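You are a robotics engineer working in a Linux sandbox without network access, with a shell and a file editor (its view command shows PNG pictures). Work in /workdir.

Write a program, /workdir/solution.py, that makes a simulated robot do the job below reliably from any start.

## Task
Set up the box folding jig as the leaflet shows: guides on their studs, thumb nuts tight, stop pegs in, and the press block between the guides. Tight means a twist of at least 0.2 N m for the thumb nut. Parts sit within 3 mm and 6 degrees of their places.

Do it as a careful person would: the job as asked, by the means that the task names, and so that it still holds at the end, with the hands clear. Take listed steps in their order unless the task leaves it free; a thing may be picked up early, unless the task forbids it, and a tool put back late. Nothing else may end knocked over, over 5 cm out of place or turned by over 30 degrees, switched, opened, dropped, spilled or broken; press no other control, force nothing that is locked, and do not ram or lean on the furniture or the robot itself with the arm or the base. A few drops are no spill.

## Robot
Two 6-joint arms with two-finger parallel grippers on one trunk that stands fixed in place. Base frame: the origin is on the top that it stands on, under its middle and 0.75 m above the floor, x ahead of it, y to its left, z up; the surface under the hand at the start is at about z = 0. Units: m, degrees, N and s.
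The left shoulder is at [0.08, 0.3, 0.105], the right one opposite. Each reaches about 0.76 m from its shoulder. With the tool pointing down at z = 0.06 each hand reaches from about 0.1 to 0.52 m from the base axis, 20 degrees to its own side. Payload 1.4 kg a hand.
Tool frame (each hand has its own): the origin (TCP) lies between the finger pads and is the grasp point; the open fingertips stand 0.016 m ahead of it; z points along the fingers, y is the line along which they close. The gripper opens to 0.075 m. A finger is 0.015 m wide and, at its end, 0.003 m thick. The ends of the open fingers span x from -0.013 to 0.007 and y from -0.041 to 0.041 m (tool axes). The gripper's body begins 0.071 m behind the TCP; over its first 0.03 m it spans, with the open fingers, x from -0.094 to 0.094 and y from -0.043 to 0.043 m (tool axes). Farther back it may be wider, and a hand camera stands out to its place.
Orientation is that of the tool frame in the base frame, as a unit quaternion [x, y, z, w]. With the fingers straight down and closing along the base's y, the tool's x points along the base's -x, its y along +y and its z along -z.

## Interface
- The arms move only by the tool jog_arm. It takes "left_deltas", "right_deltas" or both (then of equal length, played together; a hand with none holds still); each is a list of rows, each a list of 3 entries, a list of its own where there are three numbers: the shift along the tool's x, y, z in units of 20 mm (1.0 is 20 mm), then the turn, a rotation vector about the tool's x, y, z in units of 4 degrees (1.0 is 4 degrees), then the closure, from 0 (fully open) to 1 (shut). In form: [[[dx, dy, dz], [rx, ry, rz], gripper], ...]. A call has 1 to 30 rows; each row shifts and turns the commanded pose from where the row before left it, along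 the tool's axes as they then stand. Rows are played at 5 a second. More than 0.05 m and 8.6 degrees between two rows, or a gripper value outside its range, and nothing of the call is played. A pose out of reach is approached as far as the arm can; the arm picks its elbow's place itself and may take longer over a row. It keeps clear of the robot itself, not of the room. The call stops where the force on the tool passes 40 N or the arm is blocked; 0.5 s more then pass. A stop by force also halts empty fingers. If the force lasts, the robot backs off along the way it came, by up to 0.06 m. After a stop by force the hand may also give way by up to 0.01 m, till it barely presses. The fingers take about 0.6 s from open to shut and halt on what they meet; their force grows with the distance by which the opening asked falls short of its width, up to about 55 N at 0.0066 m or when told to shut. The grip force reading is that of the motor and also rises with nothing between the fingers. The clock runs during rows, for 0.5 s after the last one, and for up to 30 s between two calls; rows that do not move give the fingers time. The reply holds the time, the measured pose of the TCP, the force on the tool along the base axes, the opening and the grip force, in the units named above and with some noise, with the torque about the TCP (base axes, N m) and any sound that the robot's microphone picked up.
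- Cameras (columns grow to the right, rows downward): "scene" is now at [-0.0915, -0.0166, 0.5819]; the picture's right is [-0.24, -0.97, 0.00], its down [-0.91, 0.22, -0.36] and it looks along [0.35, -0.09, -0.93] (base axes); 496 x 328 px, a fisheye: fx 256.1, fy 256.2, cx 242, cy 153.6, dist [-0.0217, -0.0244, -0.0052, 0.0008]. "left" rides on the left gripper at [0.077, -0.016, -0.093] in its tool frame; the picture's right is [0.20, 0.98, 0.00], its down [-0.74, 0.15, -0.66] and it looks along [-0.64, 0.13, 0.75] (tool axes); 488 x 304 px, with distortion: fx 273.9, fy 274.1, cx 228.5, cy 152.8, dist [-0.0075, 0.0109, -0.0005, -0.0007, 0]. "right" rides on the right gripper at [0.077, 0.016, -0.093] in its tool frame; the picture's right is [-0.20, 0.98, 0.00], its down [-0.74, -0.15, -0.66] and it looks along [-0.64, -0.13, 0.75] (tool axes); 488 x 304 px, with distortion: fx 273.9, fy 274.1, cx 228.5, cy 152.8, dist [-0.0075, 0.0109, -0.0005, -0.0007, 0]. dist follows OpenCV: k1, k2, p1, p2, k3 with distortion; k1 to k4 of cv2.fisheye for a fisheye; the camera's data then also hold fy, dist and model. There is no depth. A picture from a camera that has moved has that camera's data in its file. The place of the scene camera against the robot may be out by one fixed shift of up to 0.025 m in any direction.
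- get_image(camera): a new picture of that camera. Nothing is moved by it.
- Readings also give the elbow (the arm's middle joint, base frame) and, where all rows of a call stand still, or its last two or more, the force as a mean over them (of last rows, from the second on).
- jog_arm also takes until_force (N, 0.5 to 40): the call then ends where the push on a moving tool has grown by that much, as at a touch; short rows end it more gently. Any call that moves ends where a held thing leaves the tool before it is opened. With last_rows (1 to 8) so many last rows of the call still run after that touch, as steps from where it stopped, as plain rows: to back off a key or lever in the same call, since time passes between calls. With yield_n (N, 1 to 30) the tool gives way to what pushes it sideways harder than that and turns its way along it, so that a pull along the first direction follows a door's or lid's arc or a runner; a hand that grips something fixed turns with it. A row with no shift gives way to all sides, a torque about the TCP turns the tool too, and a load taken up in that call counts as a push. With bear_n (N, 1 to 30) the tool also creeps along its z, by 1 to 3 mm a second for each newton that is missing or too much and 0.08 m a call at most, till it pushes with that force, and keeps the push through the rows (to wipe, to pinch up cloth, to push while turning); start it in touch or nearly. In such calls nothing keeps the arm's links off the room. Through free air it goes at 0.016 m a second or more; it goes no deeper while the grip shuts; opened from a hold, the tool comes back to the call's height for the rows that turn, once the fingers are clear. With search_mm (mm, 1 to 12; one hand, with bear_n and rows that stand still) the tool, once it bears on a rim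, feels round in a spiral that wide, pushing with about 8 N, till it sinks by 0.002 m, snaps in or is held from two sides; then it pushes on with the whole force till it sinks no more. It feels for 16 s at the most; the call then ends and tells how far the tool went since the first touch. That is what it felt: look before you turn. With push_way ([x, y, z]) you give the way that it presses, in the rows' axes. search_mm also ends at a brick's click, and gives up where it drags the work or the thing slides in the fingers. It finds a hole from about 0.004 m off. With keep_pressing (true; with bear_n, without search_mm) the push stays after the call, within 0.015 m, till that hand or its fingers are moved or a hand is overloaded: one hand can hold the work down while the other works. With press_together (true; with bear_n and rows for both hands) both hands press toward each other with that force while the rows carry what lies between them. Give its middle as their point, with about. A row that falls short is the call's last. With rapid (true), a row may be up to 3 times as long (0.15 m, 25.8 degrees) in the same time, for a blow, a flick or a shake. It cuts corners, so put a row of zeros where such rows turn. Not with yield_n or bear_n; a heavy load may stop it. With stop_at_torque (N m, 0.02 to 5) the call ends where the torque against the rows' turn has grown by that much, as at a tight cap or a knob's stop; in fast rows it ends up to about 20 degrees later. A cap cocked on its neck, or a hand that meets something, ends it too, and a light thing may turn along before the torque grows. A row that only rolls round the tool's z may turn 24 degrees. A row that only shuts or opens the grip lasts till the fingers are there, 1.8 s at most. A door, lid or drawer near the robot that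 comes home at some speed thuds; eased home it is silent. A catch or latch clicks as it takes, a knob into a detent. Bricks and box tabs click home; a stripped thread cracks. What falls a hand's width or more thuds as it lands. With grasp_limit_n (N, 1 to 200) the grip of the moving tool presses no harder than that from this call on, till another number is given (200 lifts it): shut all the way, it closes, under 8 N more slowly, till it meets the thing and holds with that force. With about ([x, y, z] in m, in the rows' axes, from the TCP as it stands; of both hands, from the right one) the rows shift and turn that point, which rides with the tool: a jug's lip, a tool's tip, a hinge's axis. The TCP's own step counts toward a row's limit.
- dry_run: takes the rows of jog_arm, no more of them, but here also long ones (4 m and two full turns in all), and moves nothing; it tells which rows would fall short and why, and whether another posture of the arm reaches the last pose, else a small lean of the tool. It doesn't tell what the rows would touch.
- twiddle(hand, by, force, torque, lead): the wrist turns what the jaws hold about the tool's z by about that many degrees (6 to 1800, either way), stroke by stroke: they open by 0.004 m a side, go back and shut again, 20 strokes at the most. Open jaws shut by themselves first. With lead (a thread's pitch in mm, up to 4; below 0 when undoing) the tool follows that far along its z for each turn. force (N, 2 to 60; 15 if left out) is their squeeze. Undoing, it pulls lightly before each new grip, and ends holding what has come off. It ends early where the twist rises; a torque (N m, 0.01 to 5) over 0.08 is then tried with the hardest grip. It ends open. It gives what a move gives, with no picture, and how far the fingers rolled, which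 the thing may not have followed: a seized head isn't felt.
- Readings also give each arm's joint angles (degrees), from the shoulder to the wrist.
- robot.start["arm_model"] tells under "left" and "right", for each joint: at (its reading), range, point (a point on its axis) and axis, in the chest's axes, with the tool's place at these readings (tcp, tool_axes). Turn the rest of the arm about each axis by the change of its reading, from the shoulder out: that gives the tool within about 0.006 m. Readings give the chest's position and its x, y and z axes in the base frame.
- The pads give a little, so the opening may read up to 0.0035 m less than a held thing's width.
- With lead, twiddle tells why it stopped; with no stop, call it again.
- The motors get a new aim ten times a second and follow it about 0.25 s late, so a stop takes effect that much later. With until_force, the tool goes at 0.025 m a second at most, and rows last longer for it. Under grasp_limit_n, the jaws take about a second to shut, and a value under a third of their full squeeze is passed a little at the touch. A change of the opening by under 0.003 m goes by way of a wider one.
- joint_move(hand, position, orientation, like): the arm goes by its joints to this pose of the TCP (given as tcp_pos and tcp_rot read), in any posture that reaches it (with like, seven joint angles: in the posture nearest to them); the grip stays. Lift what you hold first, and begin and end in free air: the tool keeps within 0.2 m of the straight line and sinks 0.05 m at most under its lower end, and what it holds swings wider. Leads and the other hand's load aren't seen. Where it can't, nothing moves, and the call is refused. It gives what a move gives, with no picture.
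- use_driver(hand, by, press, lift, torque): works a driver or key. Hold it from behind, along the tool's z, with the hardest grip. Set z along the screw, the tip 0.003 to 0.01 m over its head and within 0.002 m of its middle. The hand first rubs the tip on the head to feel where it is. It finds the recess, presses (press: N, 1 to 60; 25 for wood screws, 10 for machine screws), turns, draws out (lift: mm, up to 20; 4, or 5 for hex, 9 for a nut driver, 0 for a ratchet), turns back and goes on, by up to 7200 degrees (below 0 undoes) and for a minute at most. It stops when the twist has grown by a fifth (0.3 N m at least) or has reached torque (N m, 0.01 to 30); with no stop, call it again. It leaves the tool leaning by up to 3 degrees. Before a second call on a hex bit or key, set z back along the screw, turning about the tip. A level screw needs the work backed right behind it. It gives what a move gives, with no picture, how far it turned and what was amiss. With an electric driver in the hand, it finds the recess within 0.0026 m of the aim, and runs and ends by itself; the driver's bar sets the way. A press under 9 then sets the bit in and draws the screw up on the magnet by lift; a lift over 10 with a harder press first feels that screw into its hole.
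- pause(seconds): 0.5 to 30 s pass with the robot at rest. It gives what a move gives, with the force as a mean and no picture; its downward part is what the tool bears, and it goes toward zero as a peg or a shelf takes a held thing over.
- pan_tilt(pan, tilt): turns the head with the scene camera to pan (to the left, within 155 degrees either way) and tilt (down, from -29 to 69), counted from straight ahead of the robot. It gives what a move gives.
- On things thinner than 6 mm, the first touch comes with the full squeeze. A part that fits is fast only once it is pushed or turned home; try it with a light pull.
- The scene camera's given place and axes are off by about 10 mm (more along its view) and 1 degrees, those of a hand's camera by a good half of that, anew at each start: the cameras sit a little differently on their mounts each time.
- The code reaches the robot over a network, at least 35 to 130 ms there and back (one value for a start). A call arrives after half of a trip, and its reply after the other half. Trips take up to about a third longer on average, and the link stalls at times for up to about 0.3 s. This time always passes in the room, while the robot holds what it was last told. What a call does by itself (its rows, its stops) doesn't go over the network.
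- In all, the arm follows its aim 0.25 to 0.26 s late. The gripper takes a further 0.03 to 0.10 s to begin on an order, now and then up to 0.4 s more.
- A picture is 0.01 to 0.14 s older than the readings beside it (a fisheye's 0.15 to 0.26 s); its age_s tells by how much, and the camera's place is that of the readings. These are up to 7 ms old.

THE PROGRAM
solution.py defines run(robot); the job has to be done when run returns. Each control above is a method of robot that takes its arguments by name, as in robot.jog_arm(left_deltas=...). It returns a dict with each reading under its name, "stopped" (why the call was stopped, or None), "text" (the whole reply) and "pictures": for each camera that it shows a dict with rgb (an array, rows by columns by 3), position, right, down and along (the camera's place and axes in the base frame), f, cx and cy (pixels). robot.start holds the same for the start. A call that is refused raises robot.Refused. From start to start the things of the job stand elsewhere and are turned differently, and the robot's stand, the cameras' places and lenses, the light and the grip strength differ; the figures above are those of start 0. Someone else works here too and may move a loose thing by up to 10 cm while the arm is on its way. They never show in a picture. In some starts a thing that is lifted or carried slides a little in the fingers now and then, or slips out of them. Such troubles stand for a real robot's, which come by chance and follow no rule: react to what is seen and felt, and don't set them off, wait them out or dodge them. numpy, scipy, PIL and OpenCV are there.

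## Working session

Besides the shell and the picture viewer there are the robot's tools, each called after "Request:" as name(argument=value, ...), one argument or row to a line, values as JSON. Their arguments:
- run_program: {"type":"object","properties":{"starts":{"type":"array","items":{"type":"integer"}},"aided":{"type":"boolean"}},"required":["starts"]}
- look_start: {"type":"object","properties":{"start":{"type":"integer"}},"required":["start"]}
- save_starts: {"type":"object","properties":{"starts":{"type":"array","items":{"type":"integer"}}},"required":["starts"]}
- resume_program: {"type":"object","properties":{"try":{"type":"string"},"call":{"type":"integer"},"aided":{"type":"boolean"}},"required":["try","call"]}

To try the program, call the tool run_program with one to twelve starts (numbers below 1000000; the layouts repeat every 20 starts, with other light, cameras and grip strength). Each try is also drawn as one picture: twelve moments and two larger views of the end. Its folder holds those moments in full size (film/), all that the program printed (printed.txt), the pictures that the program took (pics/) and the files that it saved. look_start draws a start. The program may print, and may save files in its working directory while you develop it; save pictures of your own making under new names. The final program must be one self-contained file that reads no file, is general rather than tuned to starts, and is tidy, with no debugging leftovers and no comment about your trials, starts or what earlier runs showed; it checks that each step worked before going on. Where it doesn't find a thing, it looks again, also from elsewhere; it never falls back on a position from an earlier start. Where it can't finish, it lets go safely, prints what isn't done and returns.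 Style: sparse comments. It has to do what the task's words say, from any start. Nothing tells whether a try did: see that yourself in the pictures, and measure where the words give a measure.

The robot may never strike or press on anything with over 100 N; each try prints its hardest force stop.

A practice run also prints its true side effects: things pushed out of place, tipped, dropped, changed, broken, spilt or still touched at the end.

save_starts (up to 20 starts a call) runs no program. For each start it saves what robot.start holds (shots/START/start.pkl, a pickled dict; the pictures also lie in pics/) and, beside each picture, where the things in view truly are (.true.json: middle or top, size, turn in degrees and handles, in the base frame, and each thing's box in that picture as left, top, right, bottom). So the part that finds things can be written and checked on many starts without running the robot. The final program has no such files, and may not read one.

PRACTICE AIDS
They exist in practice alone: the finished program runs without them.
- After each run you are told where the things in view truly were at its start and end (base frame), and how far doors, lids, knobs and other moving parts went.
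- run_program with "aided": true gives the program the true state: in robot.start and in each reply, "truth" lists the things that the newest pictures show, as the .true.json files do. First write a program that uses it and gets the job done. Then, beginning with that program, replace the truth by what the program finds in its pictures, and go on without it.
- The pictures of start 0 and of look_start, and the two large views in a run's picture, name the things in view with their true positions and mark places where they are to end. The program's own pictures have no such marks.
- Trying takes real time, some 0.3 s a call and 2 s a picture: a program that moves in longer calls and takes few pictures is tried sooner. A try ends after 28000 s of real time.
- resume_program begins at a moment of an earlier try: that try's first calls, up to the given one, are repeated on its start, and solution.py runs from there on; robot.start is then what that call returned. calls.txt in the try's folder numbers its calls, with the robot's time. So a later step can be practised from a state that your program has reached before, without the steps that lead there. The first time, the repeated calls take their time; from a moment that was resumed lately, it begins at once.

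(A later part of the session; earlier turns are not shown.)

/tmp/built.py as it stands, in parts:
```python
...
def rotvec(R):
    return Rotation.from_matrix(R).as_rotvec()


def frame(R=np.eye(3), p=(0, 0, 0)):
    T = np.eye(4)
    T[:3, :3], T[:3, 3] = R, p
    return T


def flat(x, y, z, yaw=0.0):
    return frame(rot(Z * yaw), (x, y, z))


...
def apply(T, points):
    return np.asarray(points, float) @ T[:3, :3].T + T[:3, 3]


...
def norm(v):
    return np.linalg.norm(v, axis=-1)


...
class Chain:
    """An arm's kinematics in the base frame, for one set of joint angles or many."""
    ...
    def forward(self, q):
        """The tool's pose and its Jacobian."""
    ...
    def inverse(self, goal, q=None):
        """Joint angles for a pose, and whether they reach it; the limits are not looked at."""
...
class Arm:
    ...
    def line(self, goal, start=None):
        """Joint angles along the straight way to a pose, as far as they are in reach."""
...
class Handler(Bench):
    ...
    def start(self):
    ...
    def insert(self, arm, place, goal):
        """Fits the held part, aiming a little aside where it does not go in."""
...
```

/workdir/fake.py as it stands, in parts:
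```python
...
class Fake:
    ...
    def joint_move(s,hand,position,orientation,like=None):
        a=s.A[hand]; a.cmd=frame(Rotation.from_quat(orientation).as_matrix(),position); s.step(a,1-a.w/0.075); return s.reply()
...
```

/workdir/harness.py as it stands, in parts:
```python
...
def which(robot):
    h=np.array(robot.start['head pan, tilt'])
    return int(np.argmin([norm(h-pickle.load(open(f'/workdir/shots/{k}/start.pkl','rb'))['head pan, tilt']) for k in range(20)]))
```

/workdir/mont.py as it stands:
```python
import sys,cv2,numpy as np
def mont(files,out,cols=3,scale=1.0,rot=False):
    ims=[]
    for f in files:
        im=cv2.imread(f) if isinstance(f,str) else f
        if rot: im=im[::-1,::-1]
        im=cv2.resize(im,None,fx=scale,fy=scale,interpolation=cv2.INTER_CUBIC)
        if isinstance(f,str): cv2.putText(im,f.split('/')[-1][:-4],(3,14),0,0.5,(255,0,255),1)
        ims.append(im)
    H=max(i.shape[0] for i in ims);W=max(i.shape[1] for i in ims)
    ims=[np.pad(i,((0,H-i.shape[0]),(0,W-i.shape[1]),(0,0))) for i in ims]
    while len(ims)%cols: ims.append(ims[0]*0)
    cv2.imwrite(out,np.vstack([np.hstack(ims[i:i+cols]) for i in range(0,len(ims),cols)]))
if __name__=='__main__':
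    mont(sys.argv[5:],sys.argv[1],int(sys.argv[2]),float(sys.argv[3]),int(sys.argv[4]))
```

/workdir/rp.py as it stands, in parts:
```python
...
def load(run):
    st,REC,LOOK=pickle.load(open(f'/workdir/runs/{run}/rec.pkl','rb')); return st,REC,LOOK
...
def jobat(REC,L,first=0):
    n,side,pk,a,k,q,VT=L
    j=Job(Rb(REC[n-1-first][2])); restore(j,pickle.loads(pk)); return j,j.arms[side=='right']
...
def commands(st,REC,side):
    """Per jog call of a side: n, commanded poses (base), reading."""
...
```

View /tmp/m.png

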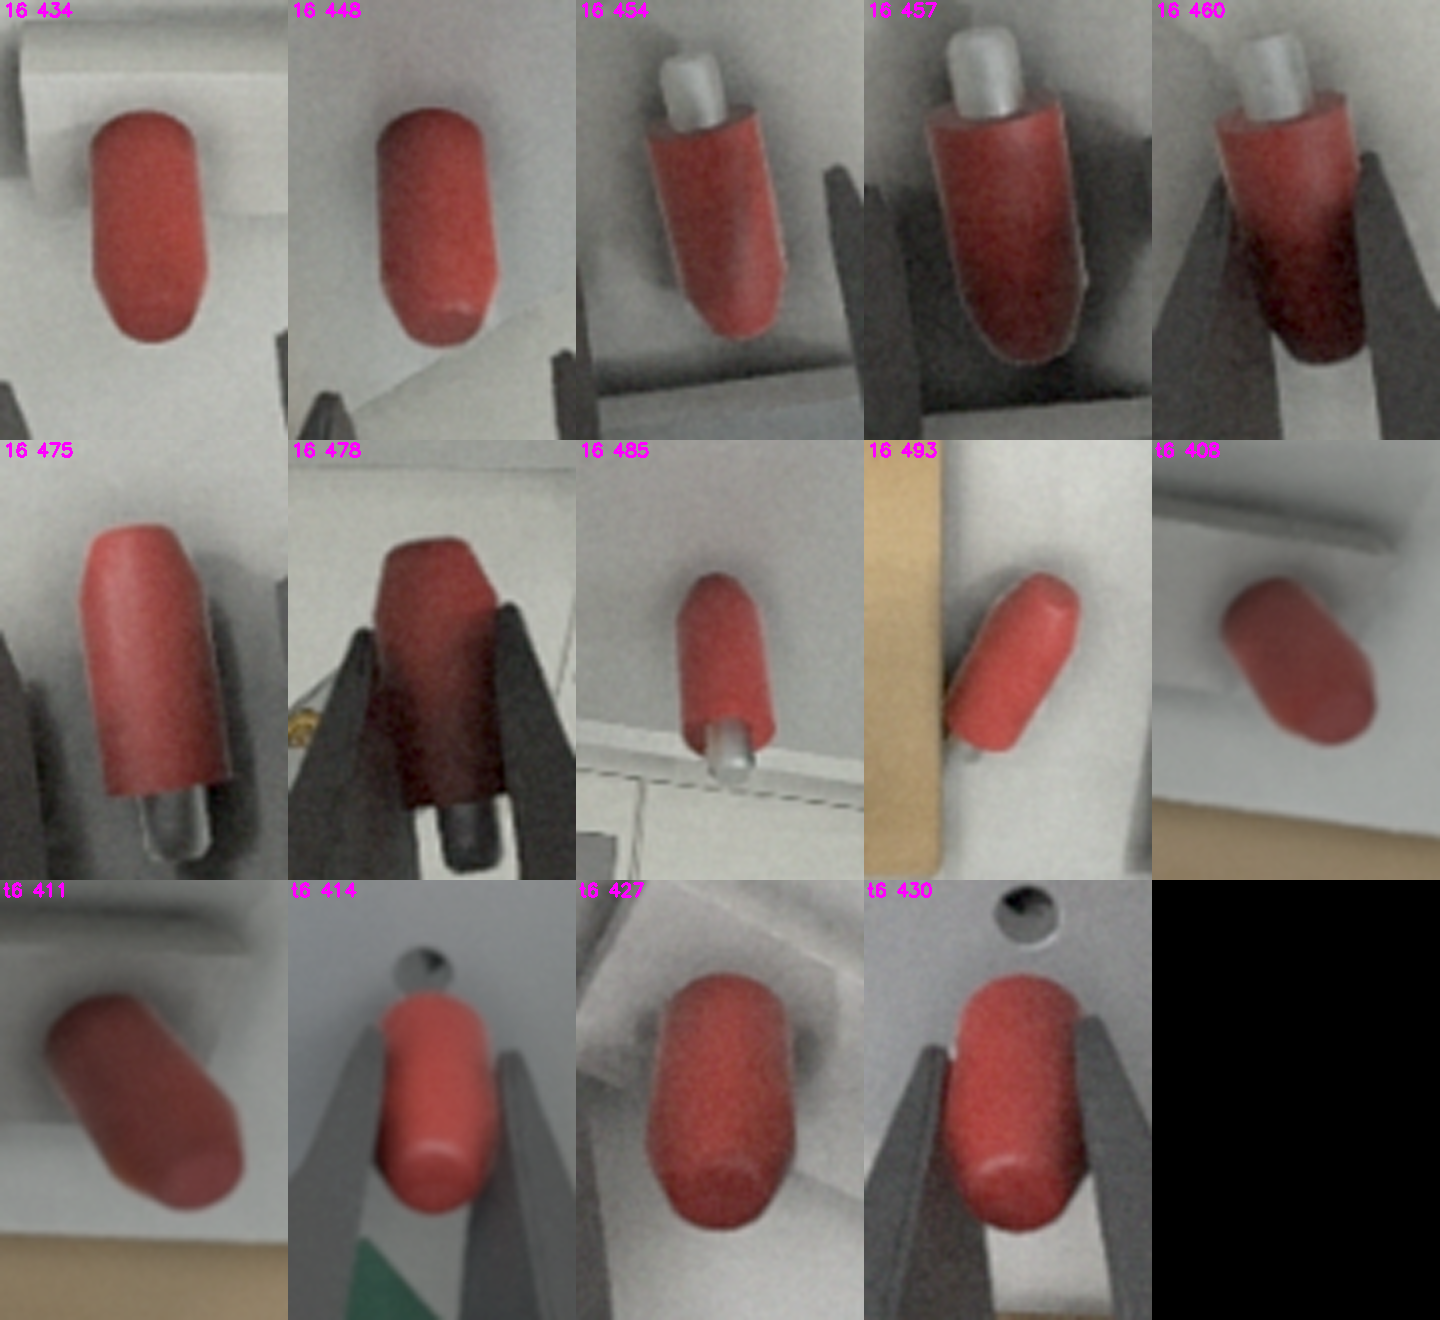

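```bash
cd /workdir && export OMP_NUM_THREADS=1 OPENBLAS_NUM_THREADS=1; cat > a_.py <<'EOF'
from rp import *
st,REC,LOOK=load('012_start6'); chain,out=commands(st,REC,'left')
for n,Ts,q,o,k in out:
    if 114<=n<=119 or n in(124,126,127,129,130,151,152,153,154):
        qa=chain.inverse(Ts,np.tile(q,(len(Ts),1)))[0]
        print(n,len(Ts),'q',np.degrees(q),'aim',np.degrees(qa[-2]),np.degrees(qa[-1]),'F',o['left_wrist_force'])
        if n in(117,): print(np.degrees(qa))
for L in LOOK:
    if L[0] in(115,125):
        j,a=jobat(REC,L); print(np.degrees(a.offsets),a.base[:3,3],np.degrees(a.lead))
EOF
python a_.py; grep -h "^\[.*round\|sweep" runs/012_start12/log.txt runs/012_start2/log.txt | awk '/sweep/{print; c=0} /round/{c++; if(c<3) print}' | head -24
```

```text
114 9 q [ 31.62  49.28  43.19  81.68 105.53 110.49] aim [ 32.18  50.97  41.34  85.97 106.94 111.5 ] [ 31.62  49.15  42.16  84.75 105.48 110.5 ] F [-4.5, 3.0, -2.3]
116 7 q [ 31.7   49.95  43.73  81.58 105.65 110.8 ] aim [ 31.65  52.65  44.65  84.93 107.11 111.59] [ 31.65  50.78  43.7   83.71 105.64 110.59] F [-7.2, 3.1, -3.0]
117 6 q [ 31.7   50.29  43.43  81.71 105.61 110.16] aim [ 31.65  52.84  44.81  84.85 105.63 109.59] [ 31.65  50.85  43.83  83.63 105.63 110.59] F [-2.0, 0.5, 2.8]
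[[ 31.69  51.61  44.47  82.78 105.58 109.82]
 [ 31.68  51.93  44.55  83.34 105.59 109.76]
 [ 31.66  52.58  44.74  84.43 105.61 109.64]
 [ 31.65  52.84  44.81  84.85 105.63 109.59]
 [ 31.65  52.84  44.81  84.85 105.63 109.59]
 [ 31.65  50.85  43.83  83.63 105.63 110.59]]
118 6 q [ 31.68  50.14  43.78  81.49 105.72 110.3 ] aim [ 31.65  53.05  44.99  85.04 107.09 111.58] [ 31.65  50.94  43.95  83.69 105.61 110.6 ] F [-3.9, 2.8, 1.8]
119 6 q [ 31.64  50.09  43.85  81.4  105.57 110.35] aim [ 31.65  53.17  45.14  85.   105.61 111.63] [ 31.65  50.99  44.04  83.65 105.61 110.63] F [-6.3, 4.1, -3.1]
124 6 q [ 31.67  51.54  40.63  81.35 106.02 104.56] aim [ 32.19  52.4   39.55  86.98 107.25 103.4 ] [ 31.63  50.26  40.95  85.39 105.78 104.41] F [5.7, -2.7, 1.3]
126 6 q [ 31.69  50.22  46.3   81.53 105.73 104.01] aim [ 31.72  48.29  46.42  83.67 104.33 103.34] [ 31.72  50.3   45.08  82.08 105.79 104.39] F [0.1, -0.3, 0.8]
127 5 q [ 31.79  50.64  44.98  81.66 105.76 104.66] aim [ 31.7   52.13  44.13  80.18 107.22 105.43] [ 31.7   50.16  45.35  81.78 105.76 104.4 ] F [2.4, -1.4, 1.1]
129 15 q [ 32.16  50.66  45.38  81.04  78.65 -85.45] aim [ 32.44  52.29  44.08  83.35  79.45 -88.81] [ 32.44  52.29  44.08  83.35  79.45 -88.81] F [-13.0, 7.6, -0.7]
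130 16 q [ 31.72  49.54  47.1   80.64 105.78 104.02] aim [ 31.13  51.73  45.24  82.52 107.12 105.37] [ 31.69  49.77  46.39  80.91 105.66 104.37] F [0.0, -0.7, -1.4]
151 16 q [ 31.58  50.47  46.8   80.47 105.73 103.78] aim [ 31.11  51.79  45.55  81.56 107.11 105.44] [ 31.66  49.82  46.84  80.14 105.67 104.46] F [3.0, -1.5, 0.6]
152 5 q [ 31.58  50.02  48.2   79.67 105.75 104.8 ] aim [ 32.22  47.86  48.12  78.72 105.68 105.6 ] [ 31.67  49.75  46.89  80.05 105.68 104.54] F [0.3, -0.9, -0.9]
153 5 q [ 31.57  49.64  46.25  80.39 105.76 104.05] aim [ 32.23  49.74  45.65  81.37 105.68 103.47] [ 31.67  49.74  46.82  80.08 105.68 104.47] F [-1.1, 0.9, -0.5]
154 5 q [ 31.57  50.81  47.02  80.17 105.69 104.55] aim [ 32.23  51.63  47.99  78.78 105.68 105.47] [ 31.68  49.74  46.94  80.05 105.68 104.5 ] F [4.5, -3.1, 2.2]
[-1.26  0.99 -0.38  4.64 -2.28 -8.44] [-0.35 -0.06 -0.01] [[ 0.56  1.41  0.66  1.2   1.4   1.02]
 [-0.56 -2.33 -1.24 -1.25 -1.55 -0.98]]
[-1.26  0.99 -0.22  4.48 -2.29 -8.39] [-0.35 -0.06 -0.01] [[ 0.56  1.79  1.32  1.92  1.38  1.09]
 [-0.56 -2.23 -1.36 -1.25 -1.55 -1.01]]
[110 169s r265] sweep left 1.397 [  29.78 -102.22]
[115 177s r273] round [ 0.19  0.15 -0.54]
[116 177s r275] round [-0.43  0.67 -0.71]
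[132 215s r351] sweep left 1.397 [  29.74 -102.26]
[137 222s r358] round [-1.16 -0.62 -2.12]
[138 222s r359] round [-1.09 -0.34 -2.06]
[276 460s r870] sweep left 0.405 [  83.16 -138.84]
[282 474s r889] round [-1.25  1.38  2.3 ]
[283 474s r891] round [-1.56  1.39  2.63]
[335 599s r1210] sweep right 0.405 [168.12 -53.88]
[339 605s r1222] round [-0.7  -0.72 -1.66]
[340 605s r1223] round [-1.88 -1.26 -1.02]
[390 722s r1569] sweep right 0.405 [142.37 -79.63]
[394 732s r1584] round [0.23 1.42 0.23]
[395 732s r1585] round [0.52 1.62 0.28]
[105 163s r273] sweep left 0.8264 [  53.58 -114.42]
[109 170s r280] round [-0.62  0.81 -0.83]
[110 170s r282] round [ 0.16  0.86 -1.43]
[117 187s r306] sweep left 1.397 [  53.55 -114.45]
[121 193s r312] round [-0.87  0.3   1.33]
[122 193s r313] round [-0.27  0.6   1.21]
[211 373s r709] sweep left 0.405 [  86.12 -135.88]
[215 381s r717] round [-0.62 -0.28 -1.17]
[216 381s r717] round [-0.37 -0.11 -1.13]
```

```bash
cd /workdir && export OMP_NUM_THREADS=1 OPENBLAS_NUM_THREADS=1; cat > a_.py <<'EOF'
from rp import *
import glob
for run in sorted(glob.glob('runs/012*')):
    st,REC,LOOK=load(run[5:])
    for side in('left','right'):
        chain,out=commands(st,REC,side)
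        if len(out)<10: continue
        Q=np.degrees([o[2] for o in out]); A=np.degrees([chain.inverse(o[1][-1],o[2])[0] for o in out])
        j,_=jobat(REC,LOOK[-1]); a=j.arms[side=='right']
        big=np.flatnonzero((A-Q)[:,3]>2.0)
        print(run[9:],side,'maxJ4 %.1f aim %.1f'%(Q[:,3].max(),A[:,3].max()),'J6 %.1f %.1f aim %.1f %.1f'%(Q[:,5].min(),Q[:,5].max(),A[:,5].min(),A[:,5].max()),'off',np.degrees(a.offsets).round(1),'stuck at',np.round(Q[big,3][Q[big,3]>78],1)[:8])
EOF
python a_.py
```

```text
start0 left maxJ4 83.7 aim 83.7 J6 -109.9 113.2 aim -110.9 113.3 off [-1.4  1.7  0.5  0.3 -3.4  0.8] stuck at [78.9 78.7 78.6 78.2 78.7 78.  78.1]
start0 right maxJ4 83.6 aim 83.8 J6 -109.5 107.5 aim -109.7 108.7 off [-1.4  0.6  0.2  0.4  0.   0.6] stuck at []
start10 left maxJ4 83.0 aim 83.0 J6 -109.4 110.1 aim -109.1 110.4 off [-0.8  0.9  0.4  0.7  0.8  1.8] stuck at []
start10 right maxJ4 86.0 aim 85.7 J6 -105.1 76.0 aim -105.1 76.1 off [-1.2  0.1  0.4 -1.4  1.1 -2. ] stuck at []
start11 left maxJ4 78.5 aim 78.5 J6 -109.4 75.7 aim -109.6 76.4 off [-1.1  0.8  0.2  2.3 -1.3  0.8] stuck at []
start12 left maxJ4 81.9 aim 82.5 J6 -110.2 112.5 aim -111.9 112.5 off [-1.3  1.  -0.7  4.3 -0.6  1.9] stuck at []
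start12 right maxJ4 85.0 aim 85.1 J6 -112.9 110.4 aim -112.6 111.9 off [ 0.9  1.1 -0.3 -6.4  1.4 -2.8] stuck at []
start14 left maxJ4 86.0 aim 86.5 J6 -109.7 113.5 aim -111.0 113.4 off [-0.3  0.3  0.   1.1 -1.4  1.2] stuck at [80.4 80.7 80.1]
start14 right maxJ4 86.3 aim 86.9 J6 -109.8 107.2 aim -109.8 108.6 off [-0.   0.4 -0.3  0.9 -1.8  0.6] stuck at []
start16 left maxJ4 85.0 aim 84.4 J6 -111.9 111.3 aim -113.5 111.1 off [-0.2  0.6 -0.   0.2 -0.8 -2.7] stuck at [80.  79.1 78.6 78.8]
start16 right maxJ4 82.5 aim 82.4 J6 -110.0 107.6 aim -109.8 108.7 off [-1.7  0.1 -0.6 -2.1 -2.5  1.1] stuck at []
start17 left maxJ4 87.0 aim 87.0 J6 -108.0 109.6 aim -108.0 109.7 off [-0.6  0.8  0.   0.9  2.7  0.9] stuck at []
start17 right maxJ4 83.6 aim 83.6 J6 -65.2 56.8 aim -65.8 56.8 off [-0.4  0.8 -0.1 -2.1  1.1 -2.7] stuck at []
start18 left maxJ4 83.5 aim 83.4 J6 -108.2 105.0 aim -107.9 105.0 off [-1.1  0.9  0.1  3.7 -1.8 -0.2] stuck at []
start18 right maxJ4 82.8 aim 82.7 J6 -64.7 108.4 aim -65.2 108.4 off [-0.6  1.   0.3 -0.8 -0.9 -1.1] stuck at []
start2 left maxJ4 85.7 aim 84.3 J6 -112.3 110.6 aim -113.8 110.6 off [-1.1  1.1  0.6  0.2  0.  -2.4] stuck at [82.3 81.4 80.8]
start2 right maxJ4 81.7 aim 81.6 J6 -108.1 109.4 aim -107.8 110.6 off [-0.8  0.4 -0.1 -2.  -0.3  5. ] stuck at []
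start6 left maxJ4 83.6 aim 86.2 J6 -111.2 111.7 aim -113.5 111.1 off [-1.5  1.3 -0.3  4.3 -2.4 -8.3] stuck at [81.7 81.6 81.5 81.4 81.4 81.5 81.4 81. ]
start6 right maxJ4 83.6 aim 83.3 J6 -109.4 108.9 aim -109.2 109.6 off [-0.2  0.4  0.5  1.5  1.   6.3] stuck at []
start8 left maxJ4 86.2 aim 85.9 J6 -101.3 104.6 aim -101.2 104.6 off [-0.1  0.5  0.3  0.5  1.2  8.7] stuck at []
start8 right maxJ4 84.5 aim 84.1 J6 -106.4 85.4 aim -107.6 85.8 off [-0.1  0.9 -0.1 -0.4 -0.7 -0. ] stuck at []
start9 left maxJ4 84.2 aim 84.3 J6 -108.3 101.9 aim -108.7 101.8 off [-0.6  0.7  0.3  0.9  0.6 -3.9] stuck at []
start9 right maxJ4 83.9 aim 83.3 J6 -54.1 51.3 aim -54.8 51.3 off [-1.2  1.2 -0.2  1.4 -1.5 -1.5] stuck at []
```

```bash
cd /workdir && export OMP_NUM_THREADS=1 OPENBLAS_NUM_THREADS=1; cat > a_.py <<'EOF'
from rp import *
for run,ns in (('012_start12',range(124,132)),('012_start2',range(110,117))):
    st,REC,LOOK=load(run); chain,out=commands(st,REC,'left')
    for n,Ts,q,o,k in out:
        if n in ns:
            qa=chain.inverse(Ts,np.tile(q,(len(Ts),1)))[0]
            print(n,len(Ts),'q',np.degrees(q).round(1),'aim-q',np.degrees(qa[-2]-q).round(1),np.degrees(qa[-1]-q).round(1),'F',o['left_wrist_force'])
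st,REC,LOOK=load('012_start6'); chain,out=commands(st,REC,'left')
for n,Ts,q,o,k in out:
    qa=chain.inverse(Ts,np.tile(q,(len(Ts),1)))[0]
    if np.degrees(qa[-2:,3]).max()>83.8: print(n,np.degrees(q).round(1),np.degrees(qa[-2]-q).round(1),np.degrees(qa[-1]-q).round(1))
EOF
python a_.py; awk -F'[][ ]' '$2>=124 && $2<=131' runs/012_start12/log.txt | cut -c1-150;  awk -F'[][ ]' '$2>=110 && $2<=116' runs/012_start2/log.txt | cut -c1-150
```

```text
124 13 q [ 40.2  50.4  46.1  69.1 113.9  65.3] aim-q [ 0.7  1.8 -1.2  2.3  1.2  1.9] [ 0.2 -0.1 -0.1  0.5  0.2  0.7] F [-0.5, 0.5, -0.1]
125 12 q [ 32.3  50.7  45.9  69.4  65.5 -69.3] aim-q [-0.4  1.6 -1.   2.1 -1.  -1.9] [-0.4  1.6 -1.   2.1 -1.  -1.9] F [-7.4, 4.3, 0.2]
126 13 q [ 40.3  50.2  46.5  68.7 114.   65.2] aim-q [ 0.7  1.9 -1.4  2.6  1.2  2. ] [ 0.1  0.1 -0.4  0.9  0.2  0.8] F [-1.0, -0.4, -0.1]
128 5 q [ 40.3  50.4  46.7  70.  114.5  65.9] aim-q [0.7 1.7 0.7 1.2 1.  1.5] [ 0.2 -0.1 -0.4 -0.6 -0.1  0.2] F [0.9, -0.6, 0.1]
129 5 q [ 40.5  50.2  46.5  68.9 114.2  66.3] aim-q [ 0.6 -1.8 -1.3 -1.2 -0.9  1.1] [ 0.1  0.1 -0.3  0.5  0.2 -0.1] F [0.1, -0.5, -0.6]
130 5 q [ 40.4  50.3  47.6  69.8 114.1  65.9] aim-q [ 0.1  1.8 -0.3  1.3  0.2 -1. ] [ 0.1 -0.  -1.4 -0.4  0.2  0.2] F [-2.1, 2.1, -1.7]
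131 6 q [ 40.4  50.3  46.2  68.9 114.2  66.3] aim-q [ 0.1  0.  -1.  -1.1  1.2  1.1] [ 0.1  0.   0.1  0.5  0.2 -0.2] F [0.9, -1.2, 0.7]
111 14 q [ 28.   52.3  43.4  82.3  69.6 -83.3] aim-q [-0.2  1.6 -1.9  2.  -1.3 -1.6] [-0.2  1.6 -1.9  2.  -1.3 -1.6] F [-7.0, 3.2, 0.1]
112 15 q [ 32.4  52.6  42.   82.2 109.   87.2] aim-q [ 0.6  1.2 -0.4  1.8  1.1  2.1] [ 0.1 -0.7  0.8  0.1 -0.   0.9] F [0.6, 0.7, -1.0]
113 5 q [ 32.3  52.   44.1  82.7 109.   88.2] aim-q [ 0.2 -2.  -0.1  1.4 -0.   1.2] [ 0.2 -0.2 -1.2 -0.3 -0.  -0.1] F [-2.5, 2.3, -1.6]
114 5 q [ 32.3  53.   42.5  82.4 108.9  87.8] aim-q [ 0.7  0.7 -0.7 -1.8  0.  -1. ] [ 0.2 -1.1  0.3 -0.1  0.   0.3] F [4.4, -3.6, 1.1]
115 5 q [ 32.3  53.   42.7  82.4 109.   88. ] aim-q [ 0.6 -2.9  1.1 -0.1 -0.   1.4] [ 0.1 -1.1  0.1 -0.1 -0.   0.1] F [5.2, -4.4, 1.2]
116 5 q [ 32.4  52.   43.   82.3 108.9  87.9] aim-q [ 0.6 -2.2  0.8  0.1  0.   1.4] [ 0.1 -0.3 -0.1  0.1  0.   0.2] F [-0.8, 1.0, -0.7]
114 [ 31.6  49.3  43.2  81.7 105.5 110.5] [ 0.6  1.7 -1.9  4.3  1.4  1. ] [-0.  -0.1 -1.   3.1 -0.   0. ]
116 [ 31.7  50.   43.7  81.6 105.7 110.8] [-0.1  2.7  0.9  3.4  1.5  0.8] [-0.1  0.8 -0.   2.1 -0.  -0.2]
117 [ 31.7  50.3  43.4  81.7 105.6 110.2] [-0.1  2.6  1.4  3.1  0.  -0.6] [-0.1  0.6  0.4  1.9  0.   0.4]
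118 [ 31.7  50.1  43.8  81.5 105.7 110.3] [-0.   2.9  1.2  3.5  1.4  1.3] [-0.   0.8  0.2  2.2 -0.1  0.3]
119 [ 31.6  50.1  43.9  81.4 105.6 110.4] [0.  3.1 1.3 3.6 0.  1.3] [0.  0.9 0.2 2.3 0.  0.3]
120 [ 31.7  50.4  43.2  81.7 105.7 110.6] [-0.1  2.7  2.   3.2  1.4  1.1] [-0.1  0.6  0.9  1.9 -0.1  0. ]
121 [ 31.5  50.1  43.7  81.4 105.5 110.6] [-0.5  3.   1.7  3.8  0.1  0.1] [0.1 0.8 0.5 2.3 0.1 0.1]
122 [ 31.5  46.9  42.5  81.5 105.7 110.6] [ 0.  -2.  -2.7  3.7 -0.2  0. ] [ 0.   0.2 -1.4  2.2 -0.2  0. ]
124 [ 31.7  51.5  40.6  81.4 106.  104.6] [ 0.5  0.9 -1.1  5.6  1.2 -1.2] [-0.  -1.3  0.3  4.  -0.2 -0.2]
156 [ 31.6  47.7  40.   81.8 105.7 103.9] [ 0.1 -2.4 -0.2  5.1 -0.1  0.2] [ 0.1 -0.7  0.8  3.8 -0.1  0.2]
158 [ 31.7  50.1  42.5  81.3 105.4 110.7] [ 0.5  2.3 -0.6  6.  -1.4  0.9] [-0.   0.5 -1.6  4.7  0.  -0. ]
160 [ 31.8  50.4  44.1  81.1 105.4 110.8] [0.6 2.4 2.  3.2 1.7 0. ] [0.1 0.5 1.2 1.9 0.2 0. ]
161 [ 31.8  50.3  44.3  81.2 105.5 110.9] [ 0.1  2.7  2.1  3.2  1.6 -0.9] [ 0.1  0.7  1.1  1.8  0.2 -0. ]
162 [ 31.8  50.2  44.6  81.  105.5 110.9] [ 0.   2.9  2.   3.6  1.7 -0.9] [ 0.   0.8  1.   2.1  0.2 -0. ]
163 [ 31.9  50.2  44.6  81.  105.5 110.9] [ 0.   2.9  2.3  3.6  1.7 -1. ] [ 0.   0.8  1.1  2.1  0.2 -0. ]
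164 [ 31.8  50.3  44.4  81.2 105.5 110.9] [ 0.   2.7  2.8  3.5  1.7 -1. ] [ 0.   0.7  1.4  2.   0.2 -0. ]
165 [ 31.8  49.8  45.3  80.7 105.4 111. ] [ 0.1  3.2  1.8  4.   1.7 -1.1] [ 0.1  1.2  0.5  2.5  0.2 -0.2]
166 [ 31.6  47.8  39.5  81.6 105.4 110.7] [ 0.2 -1.7 -0.9  5.5  0.1  0.4] [0.2 0.4 0.4 4.  0.1 0.4]
168 [ 31.7  50.9  43.   81.6 105.9 104.5] [ 0.7  1.2  1.2  4.3  1.5 -1. ] [ 0.1 -0.8 -0.1  2.8 -0.1 -0. ]
176 [ 31.8  46.8  40.   81.9 105.8 104.5] [-0.  -1.9  0.8  5.  -0.   0.2] [-0.   0.   1.6  3.6 -0.   0.2]
178 [ 31.6  51.   39.7  81.4 105.4 110.3] [-0.5  1.6  2.3  6.2 -1.4  1.2] [ 0.1 -0.3  1.5  4.8  0.1  0.3]
180 [ 31.7  50.5  43.9  80.8 105.6 111.7] [ 0.6  2.7  1.6  4.1  1.5 -0. ] [ 0.   0.8  0.8  2.7 -0.  -0.9]
181 [ 31.7  50.4  44.1  80.6 105.6 111.5] [ 0.   2.7  2.   4.   0.  -1.7] [ 0.   0.8  1.1  2.6  0.  -0.8]
182 [ 31.7  50.2  44.5  80.4 105.6 111.2] [ 0.1  3.   1.9  4.2 -0.  -1.6] [ 0.1  1.   0.8  2.8 -0.  -0.7]
183 [ 31.8  50.   44.8  80.1 105.6 111.2] [ 0.   3.2  1.7  4.4  0.  -1.8] [ 0.   1.2  0.5  3.   0.  -0.7]
184 [ 31.8  50.1  44.5  81.8 105.6 110.9] [-0.1  3.1  2.   2.7  0.  -1.6] [-0.1  1.   0.9  1.3  0.  -0.5]
185 [ 31.7  51.3  45.5  82.  105.7 110.3] [-0.5  1.8  1.1  2.6 -0.1 -1. ] [ 0.  -0.2 -0.   1.1 -0.1  0.1]
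186 [ 31.8  46.   42.3  82.3 105.4 109.6] [-0.  -1.9  0.1  3.6  0.2  0.6] [-0.   0.1  1.1  2.1  0.2  0.6]
188 [ 31.7  50.3  43.1  81.5 105.9 104.2] [ 0.   1.8 -1.5  4.4  1.3 -1.1] [ 0.  -0.1 -0.4  2.9 -0.1  0. ]
407 [ 77.3  52.3  38.2  83.6  97.1 -96.9] [ 0.2  1.8 -2.2  1.1  1.4 -1. ] [-0.3  0.5 -0.9 -0.6  0.2  0.1]
[124 199s r324] round [1.74 1.49 0.5 ]
[124 199s r324] round [1.74 1.49 0.5 ]
[125 202s r334] turned 130.9 4.642 [-7.4  4.3  0.2] [0.02 0.   0.12] 0.0248
[126 206s r340] round [1.38 2.01 0.35]
[127 206s r341]   look left [ 0.34  0.35  0.17 -0.14  0.15 -0.04] mat 105/105 board 13/52 blue 213/220 nut 68/68
[127 206s r341] nut True 32.75 32.64 ([114.0, 0.0, 41.0], 10.0, 0)
[127 206s r341] round [1.87 1.87 0.3 ]
[128 208s r343] round [-0.52 -4.05 -1.66]
[129 209s r344] round [0.8  2.37 0.87]
[130 211s r346] round [-4.37 -5.42 -3.86]
[131 213s r348] TROUBLE the fingers did not come round it
[110 170s r282]   look left [ 0.6   0.73 -0.3  -0.04  0.08  0.06] mat 103/122 board 32/56 blue 138/147 nut 75/76
[110 170s r282] nut True 33.99 34 ([114.0, 0.0, 42.0], 50.0, 0)
[110 170s r282] round [ 0.16  0.86 -1.43]
[111 174s r291] turned 167.7 5.634 [-7.   3.2  0.1] [0.06 0.   0.06] 0.0254
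[112 178s r296] round [0.83 2.86 0.4 ]
[113 180s r299] round [-0.71 -5.44 -3.75]
[114 182s r300] round [-0.78  0.3  -4.75]
[115 183s r302] round [-1.04 -0.21 -5.08]
[116 185s r303] TROUBLE the fingers did not come round it
```

```bash
cd /workdir && cat > solution.py <<'EOF'
import sys; sys.path.insert(0,'/workdir')
from harness import *
def run(robot):
    k=which(robot); side='left' if k%2==0 else 'right'; rng=np.random.default_rng(k)
    a=Arm(None,side,robot.start,np.eye(4)); c=a.chain
    o=robot.joint_move(hand=side,position=robot.start[side+'_tcp_pos'],orientation=robot.start[side+'_tcp_rot'])
    T0=frame(Rotation.from_quat(robot.start[side+'_tcp_rot']).as_matrix(),robot.start[side+'_tcp_pos'])
    out=[]; t0=time.time()
    while len(out)<700 and time.time()-t0<330:
        r,az,z=rng.uniform(0.08,0.22),rng.uniform(-50,50)*DEG,rng.uniform(0.015,0.16)
        R=rot(Z*(az+rng.uniform(-115,115)*DEG))@rot(-Y*rng.uniform(-40,40)*DEG)@DOWN
        d=np.array([np.cos(az),np.sin(az),0]); p=c.points[0]*[1,1,0]+r*d+Z*z
        T=frame(R,p); q,ok=c.inverse(T)
        if not ok or (q<c.limits[:,0]+0.03).any() or (q>c.limits[:,1]-0.03).any(): continue
        qm=q.copy(); qm[1:4]=np.radians([15,105,55])
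        rows=[]; A=T0
        for B in (c.forward(qm)[0],T):
            s=inv(A)@B; A=B; rows.append([(s[:3,3]/0.02).tolist(),(rotvec(s[:3,:3])/(4*DEG)).tolist(),0.0])
        try: txt=robot.dry_run(**{side+'_deltas':rows})['text']
        except robot.Refused as e: txt='REFUSED '+str(e)
        out.append((q,T,txt))
    pickle.dump((side,robot.start['arm_model'],robot.start['chest position'],out),open('dry.pkl','wb'))
    print(len(out)); [print(x[2][:400]) for x in out[:4]]
EOF
python -c "import solution"
```

```text
(no output)
```

Request:
run_program(
  starts=[0,1],
  aided=true,
)

```text
start 0: the program ran to its end; ended at 64 s after 701 calls; force stops 0; side effects: none; picture: runs/013_start0/film.png
truly, at the start (base frame, m): blue guide middle [0.433, 0.266, 0.03], turned -86.0 degrees; blue guide middle [0.433, 0.363, 0.03], turned -96.0 degrees; yellow guide middle [0.303, 0.272, 0.03], turned -103.0 degrees; yellow guide middle [0.308, 0.367, 0.03], turned -83.0 degrees; stop peg middle [0.25, -0.172, 0.032], turned 90.0 degrees; stop peg middle [0.25, -0.238, 0.032], turned 90.0 degrees; wooden press block middle [0.435, -0.205, 0.041], turned -90.0 degrees; thumb nut middle [0.317, -0.132, 0.016], turned 90.0 degrees; thumb nut middle [0.317, -0.184, 0.016], turned 90.0 degrees; thumb nut middle [0.317, -0.236, 0.016], turned 90.0 degrees; thumb nut middle [0.317, -0.288, 0.016], turned 90.0 degrees; jig plate middle [0.365, 0.055, 0.025], turned -90.0 degrees; white parts board middle [0.365, 0.055, 0.01], turned -90.0 degrees; jig leaflet middle [0.622, 0.055, 0.133], turned -90.0 degrees
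truly, at the end (base frame, m): blue guide middle [0.433, 0.266, 0.03], turned -86.0 degrees; blue guide middle [0.433, 0.363, 0.03], turned -96.0 degrees; yellow guide middle [0.303, 0.272, 0.03], turned -103.0 degrees; yellow guide middle [0.308, 0.367, 0.03], turned -83.0 degrees; stop peg middle [0.25, -0.172, 0.032], turned 90.0 degrees; stop peg middle [0.25, -0.238, 0.032], turned 90.0 degrees; wooden press block middle [0.435, -0.205, 0.041], turned -90.0 degrees; thumb nut middle [0.317, -0.132, 0.016], turned 90.0 degrees; thumb nut middle [0.317, -0.184, 0.016], turned 90.0 degrees; thumb nut middle [0.317, -0.236, 0.016], turned 90.0 degrees; thumb nut middle [0.317, -0.288, 0.016], turned 90.0 degrees; jig plate middle [0.365, 0.055, 0.025], turned -90.0 degrees; white parts board middle [0.365, 0.055, 0.01], turned -90.0 degrees; jig leaflet middle [0.622, 0.055, 0.133], turned -90.0 degrees
700
every row is in reach
every row is in reach
left hand would fall short: row 2 (row 2: the arm would meet the robot's body; short by 0.005 m and 0.0 degrees; no clear posture reaches the last pose from here; it does with the tool turned by [15.0, -1.0, 2.0] degrees about the base axes)
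every row is in reach

start 1: the program ran to its end; ended at 79 s after 701 calls; force stops 0; side effects: none; picture: runs/013_start1/film.png
truly, at the start (base frame, m): blue guide middle [0.444, 0.263, 0.03], turned 32.0 degrees; blue guide middle [0.433, 0.363, 0.03], turned -96.0 degrees; yellow guide middle [0.346, 0.254, 0.03], turned 144.0 degrees; yellow guide middle [0.308, 0.367, 0.03], turned -83.0 degrees; stop peg middle [0.25, -0.172, 0.032], turned 90.0 degrees; stop peg middle [0.25, -0.238, 0.032], turned 90.0 degrees; wooden press block middle [0.435, -0.205, 0.041], turned -90.0 degrees; thumb nut middle [0.329, -0.133, 0.016], turned -136.0 degrees; thumb nut middle [0.317, -0.184, 0.016], turned 90.0 degrees; thumb nut middle [0.317, -0.236, 0.016], turned 90.0 degrees; thumb nut middle [0.317, -0.288, 0.016], turned 90.0 degrees; jig plate middle [0.365, 0.055, 0.025], turned -90.0 degrees; white parts board middle [0.365, 0.055, 0.01], turned -90.0 degrees; jig leaflet middle [0.622, 0.055, 0.133], turned -90.0 degrees
truly, at the end (base frame, m): blue guide middle [0.444, 0.263, 0.03], turned 32.0 degrees; blue guide middle [0.433, 0.363, 0.03], turned -96.0 degrees; yellow guide middle [0.346, 0.254, 0.03], turned 144.0 degrees; yellow guide middle [0.308, 0.367, 0.03], turned -83.0 degrees; stop peg middle [0.25, -0.172, 0.032], turned 90.0 degrees; stop peg middle [0.25, -0.238, 0.032], turned 90.0 degrees; wooden press block middle [0.435, -0.205, 0.041], turned -90.0 degrees; thumb nut middle [0.329, -0.133, 0.016], turned -136.0 degrees; thumb nut middle [0.317, -0.184, 0.016], turned 90.0 degrees; thumb nut middle [0.317, -0.236, 0.016], turned 90.0 degrees; thumb nut middle [0.317, -0.288, 0.016], turned 90.0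 degrees; jig plate middle [0.365, 0.055, 0.025], turned -90.0 degrees; white parts board middle [0.365, 0.055, 0.01], turned -90.0 degrees; jig leaflet middle [0.622, 0.055, 0.133], turned -90.0 degrees
700
right hand would fall short: row 2 (row 2: the arm would meet the robot's body; short by 0.01 m and 0.0 degrees; no clear posture reaches the last pose from here; it does with the tool turned by [-12.0, 8.0, -4.0] degrees about the base axes)
every row is in reach
every row is in reach
every row is in reach
```

```bash
cd /workdir && export OMP_NUM_THREADS=1 OPENBLAS_NUM_THREADS=1; cat > a_.py <<'EOF'
from rp import *
import re,collections
from scipy.optimize import differential_evolution
D=[]
for k in(0,1):
    side,model,chest,out=pickle.load(open(f'runs/013_start{k}/dry.pkl','rb')); c=Chain(model[side],np.array(chest))
    print(collections.Counter(re.sub(r'[-\d.]+','#',x[2].split(';')[0])[:90] for x in out))
    for q,T,t in out:
        if 'row 1' in t or 'REFUSED' in t: continue
        # tool pose in the frame of link 1
        L=flat(*c.points[0][:2],0,(q[0])*c.axes[0,2]); D.append((inv(L)@T,np.degrees(q),'body' in t,k))
T=np.array([d[0] for d in D]); Q=np.array([d[1] for d in D]); B=np.array([d[2] for d in D]); print(len(B),B.mean())
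pickle.dump((T,Q,B,np.array([d[3] for d in D])),open('/tmp/dry.pkl','wb'))
im=np.full((700,1400,3),255,np.uint8)
for t,q,b in zip(T,Q,B):
    col=(0,0,255) if b else (0,160,0)
    p=apply(t,(0.077,0,-0.093)); cv2.circle(im,(int(100+np.hypot(*p[:2])*2000),int(680-p[2]*2000)),2,col,-1)
    p=apply(t,(0,0,-0.085)); cv2.circle(im,(int(800+np.hypot(*p[:2])*2000),int(680-p[2]*2000)),2,col,-1)
for x in range(0,301,50):
    for o in(100,800): cv2.line(im,(o+2*x,0),(o+2*x,699),(200,200,200))
    cv2.line(im,(0,680-2*x),(1399,680-2*x),(200,200,200))
cv2.imwrite('/tmp/m.png',im)
EOF
python a_.py
```

```text
Counter({'every row is in reach': 531, "left hand would fall short: row # (row #: the arm would meet the robot's body": 169})
Counter({'every row is in reach': 530, "right hand would fall short: row # (row #: the arm would meet the robot's body": 169, "right hand would fall short: row #, # (row #: the arm would meet the robot's body": 1})
1399 0.2416011436740529
```

View /tmp/m.png

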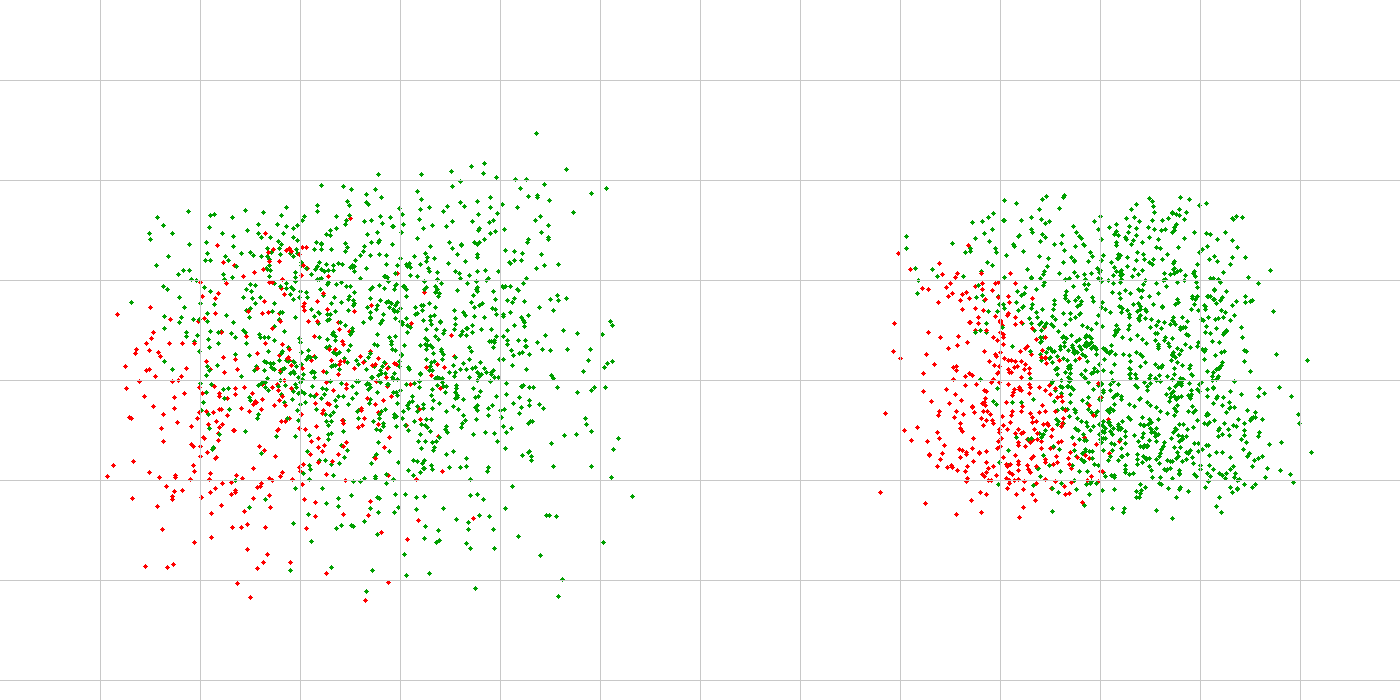

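```bash
cd /workdir && export OMP_NUM_THREADS=1 OPENBLAS_NUM_THREADS=1; cat > a_.py <<'EOF'
from rp import *
from scipy.optimize import differential_evolution
T,Q,B,K=pickle.load(open('/tmp/dry.pkl','rb'))
Rt=np.swapaxes(T[:,:3,:3],1,2)
def dist(p):
    sx,sz,a0,a1,b,z0,z1=p
    s=(Rt@(np.array([sx,0,sz])-T[:,:3,3])[...,None])[...,0]
    return norm(s-np.clip(s,(-a0,-b,z0),(a1,b,z1)))
def cost(p):
    d=dist(p); th=np.sort(d[B])[-2]; return (1/(1+np.exp((d[~B]-th)/0.001))).sum()
r=differential_evolution(cost,[(-.02,.04),(.05,.16),(0,.12),(0,.12),(0,.05),(-.2,-.08),(-.1,0)],seed=0,maxiter=120,tol=1e-3)
print(r.x*1000,r.fun); d=dist(r.x); print(np.sort(d[B])[-6:]*1000,np.percentile(d[~B],[0,1,3,10])*1000)
for p in ((.02,.105,.094,.094,.043,-.101,-.071),(.02,.105,.094,.094,.02,-.101,-.071),(.02,.105,.094,.094,.0,-.101,-.071),(.02,.105,.094,.094,.02,-.13,-.071)):
    d=dist(p); print(p,np.sort(d[B])[-6:]*1000,np.percentile(d[~B],[0,1,3,10])*1000,(d[~B]<d[B].max()).sum())
EOF
python a_.py
```

```text
[  3.15  85.53  15.28  12.52   0.19 -84.7  -76.35] 224.34366882611698
[145.6  145.89 145.89 145.89 145.89 157.35] [ 89.85 102.98 117.66 133.89]
(0.02, 0.105, 0.094, 0.094, 0.043, -0.101, -0.071) [88.54 89.51 92.2  94.88 95.14 97.5 ] [ 2.54 18.64 34.24 50.21] 514
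(0.02, 0.105, 0.094, 0.094, 0.02, -0.101, -0.071) [101.58 102.7  104.29 105.55 108.75 120.5 ] [12.29 27.75 44.33 64.04] 596
(0.02, 0.105, 0.094, 0.094, 0.0, -0.101, -0.071) [114.83 115.42 117.87 125.55 128.75 140.5 ] [32.12 44.52 53.11 75.2 ] 634
(0.02, 0.105, 0.094, 0.094, 0.02, -0.13, -0.071) [101.58 102.7  104.29 105.55 108.75 120.5 ] [12.29 27.75 44.33 63.33] 597
```

```bash
cd /workdir && export OMP_NUM_THREADS=1 OPENBLAS_NUM_THREADS=1; cat > a_.py <<'EOF'
from rp import *
from scipy.optimize import differential_evolution, minimize
T,Q,B,K=pickle.load(open('/tmp/dry.pkl','rb'))
def pts(P): return np.einsum('nij,kj->nki',T[:,:3,:3],P)+T[:,None,:3,3]
# greedy union of sphere pairs
def pair(p): return norm(pts(p[None,:3])[:,0]-np.r_[p[3],0,p[4]])-p[5]
left=B.copy(); got=[]
for it in range(4):
    def cost(p):
        s=1/(1+np.exp(np.clip(pair(p)/0.0015,-50,50))); return -s[left].sum()+3*s[~B].sum()
    r=differential_evolution(cost,[(-.12,.12),(-.05,.05),(-.2,.02),(-.06,.06),(0,.25),(.03,.16)],seed=it,maxiter=150,tol=1e-3)
    hit=pair(r.x)<0; print((r.x*1000).round(0),'new',(hit&left).sum(),'false',(hit&~B).sum()); left&=~hit; print('left',left.sum())
for t,q in list(zip(T[left],Q[left]))[:12]: print(t[:3,3]*1000,q.round(0))
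EOF
python a_.py
```

```text
[-26.   1. -46.  14.  94. 113.] new 204 false 5
left 134
[ 120.   -2. -132.  -60.   91.   97.] new 41 false 0
left 93
[ -49.  -10. -120.   60.   33.  124.] new 5 false 0
left 88
[ -25.   13. -200.  -16.  185.  115.] new 6 false 0
left 82
[119.64 -46.07  60.81] [-71. -33. 143.  73.  60. -95.]
[105.56  -3.2  131.13] [-48. -52. 132.  75.  87.  -5.]
[104.36  12.19  27.57] [-18. -15. 143.  61.  91. -10.]
[119.25   6.96  75.49] [-39. -34. 139.  67.  87. -23.]
[ 95.03 -16.19 131.92] [ 16. -58. 134.  76.  80. -18.]
[94.45 23.88 54.32] [  3.  -1. 133.  74.  95. -11.]
[118.79   1.59  94.09] [-20. -38. 136.  70.  87. -13.]
[125.     7.4   37.23] [-38. -34. 147.  59.  81. -51.]
[156.98   6.46  45.05] [ 50. -15. 136.  57.  90. -10.]
[ 120.21 -124.86   51.48] [-86.  -8. 145.  59.  56.  62.]
[120.06   2.8   42.19] [-29. -37. 147.  58.  84. -26.]
[163.8   -2.03  92.19] [-40. -34. 136.  59.  87.  -8.]
```

```bash
cd /workdir && export OMP_NUM_THREADS=1 OPENBLAS_NUM_THREADS=1; cat > a_.py <<'EOF'
from rp import *
from scipy.optimize import differential_evolution, minimize
T,Q,B,K=pickle.load(open('/tmp/dry.pkl','rb'))
S0=np.array([.02,0,.105]); U=np.c_[np.sin(Q[:,1]*DEG),0*Q[:,1],np.cos(Q[:,1]*DEG)]
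def pt(p): return T[:,:3,:3]@np.asarray(p)+T[:,:3,3]
def upper(p,lo):
    v=pt(p)-S0; return norm(v-U*np.clip((v*U).sum(1),lo,.26)[:,None])
def both(p):
    d1=upper((p[0],0,p[1]),p[2])-p[3]
    d2=norm(pt((p[4],0,p[5]))-(p[6],0,p[7]))-p[8]
    return np.minimum(d1,d2)
def cost(p):
    s=1/(1+np.exp(np.clip(both(p)/0.0015,-50,50))); return (1-s[B]).sum()*3+s[~B].sum()
r=differential_evolution(cost,[(.03,.13),(-.16,-.05),(-.1,.05),(.02,.12),(-.06,.06),(-.12,0),(-.03,.05),(.04,.14),(.06,.15)],seed=0,maxiter=300,tol=1e-3)
d=both(r.x); print((r.x*1000).round(0),'missed',(d[B]>0).sum(),'false',(d[~B]<0).sum(),np.sort(d[B])[-12:]*1000)
for i in np.flatnonzero(B)[np.argsort(-d[B])[:8]]: print(K[i],T[i,:3,3]*1000,Q[i].round(0))
for m in(0,5,10,15): print(m,(d[B]>m*MM).sum(),(d[~B]<m*MM).sum())
EOF
python a_.py
```

```text
[  53. -153.   50.  102.  -15.  -64.  -19.  103.  150.] missed 10 false 71 [-0.29 -0.15  0.79  2.59  2.98  5.68  6.21 11.69 14.3  15.32 15.81 27.  ]
0 [ 120.21 -124.86   51.48] [-86.  -8. 145.  59.  56.  62.]
1 [128.25 -80.94  35.9 ] [ 77. -20. 146.  59. 104. -70.]
0 [141.99  31.58  17.13] [ 58. -25. 148.  56.  86. -80.]
1 [126.14  45.18  26.87] [-68. -17. 143.  58.  85.  45.]
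1 [89.72 52.74 92.07] [-79.   1. 128.  85.  77.  19.]
1 [133.65  15.31  20.18] [ -26.  -25.  147.   65.   71. -110.]
0 [  91.77 -106.7    21.73] [-95.  -7. 150.  56.  63.  53.]
0 [ 89.49 -38.91 119.48] [-59. -26. 128.  85.  85.  34.]
0 10 71
5 7 131
10 5 188
15 3 261
```

```bash
cd /workdir && awk -F'[][ ]' '$2>=361 && $2<=412' runs/012_start17/log.txt | cut -c1-190 | sed 's/\[[-0-9. ]*\] \(mat\|board\|blue\)/\1/'; ls runs/012_start17/v03[6-9]*.jpg runs/012_start17/v04[01]*.jpg | xargs -n1 basename | tr '\n' ' '
```

```text
[361 597s r866] DROPPED stop peg 25 33 ([148.0, 122.0, 24.0], 71.0, 100)
[361 597s r866] TROUBLE forced
[365 602s r873]   look left mat 64/86 board 18/70 blue 50/51 yellow 37/47 nut 50/55 LOST stop peg
[367 605s r879] survey [('press ', [71.0, -261.0]), 'LOST stop peg']
[370 609s r883]   look left board 74/123 LOST stop peg
[373 612s r889]   look left mat 90/94 board 0/21 blue 79/85 yellow 56/58 nut 52/60 peg 34/34 LOST stop peg
[376 616s r894]   look left mat 92/93 board 0/55 plate 8/8 blue 102/102 yellow 41/45 LOST stop peg
[379 620s r900]   look left board 101/152 LOST stop peg
[382 624s r905]   look left board 35/102 LOST stop peg
[385 627s r909]   look left board 62/85 LOST stop peg
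[388 632s r916]   look left mat 66/70 board 0/71 LOST stop peg
[392 639s r925]   look right mat 23/24 board 66/121 yellow 62/75 block 171/176 LOST stop peg
[395 643s r931]   look right mat 91/94 board 112/153 plate 7/7 blue 84/86 yellow 66/66 nut 50/54 nut 25/25 LOST stop peg
[398 646s r936]   look right mat 93/93 board 5/65 plate 11/11 blue 62/62 yellow 29/31 block 22/23 LOST stop peg
[401 650s r941]   look right mat 16/17 board 111/248 holder 24/24 block 94/98 LOST stop peg
[404 654s r946]   look right board 22/120 plate 8/8 block 132/132 LOST stop peg
[407 657s r951]   look right board 0/129 block 128/147 LOST stop peg
[410 662s r956]   look right mat 4/6 board 0/146 LOST stop peg
v0365.jpg v0367.jpg v0370.jpg v0373.jpg v0376.jpg v0379.jpg v0382.jpg v0385.jpg v0388.jpg v0392.jpg v0395.jpg v0398.jpg v0401.jpg v0404.jpg v0407.jpg v0410.jpg v0413.jpg v0416.jpg v0419.jpg 
```

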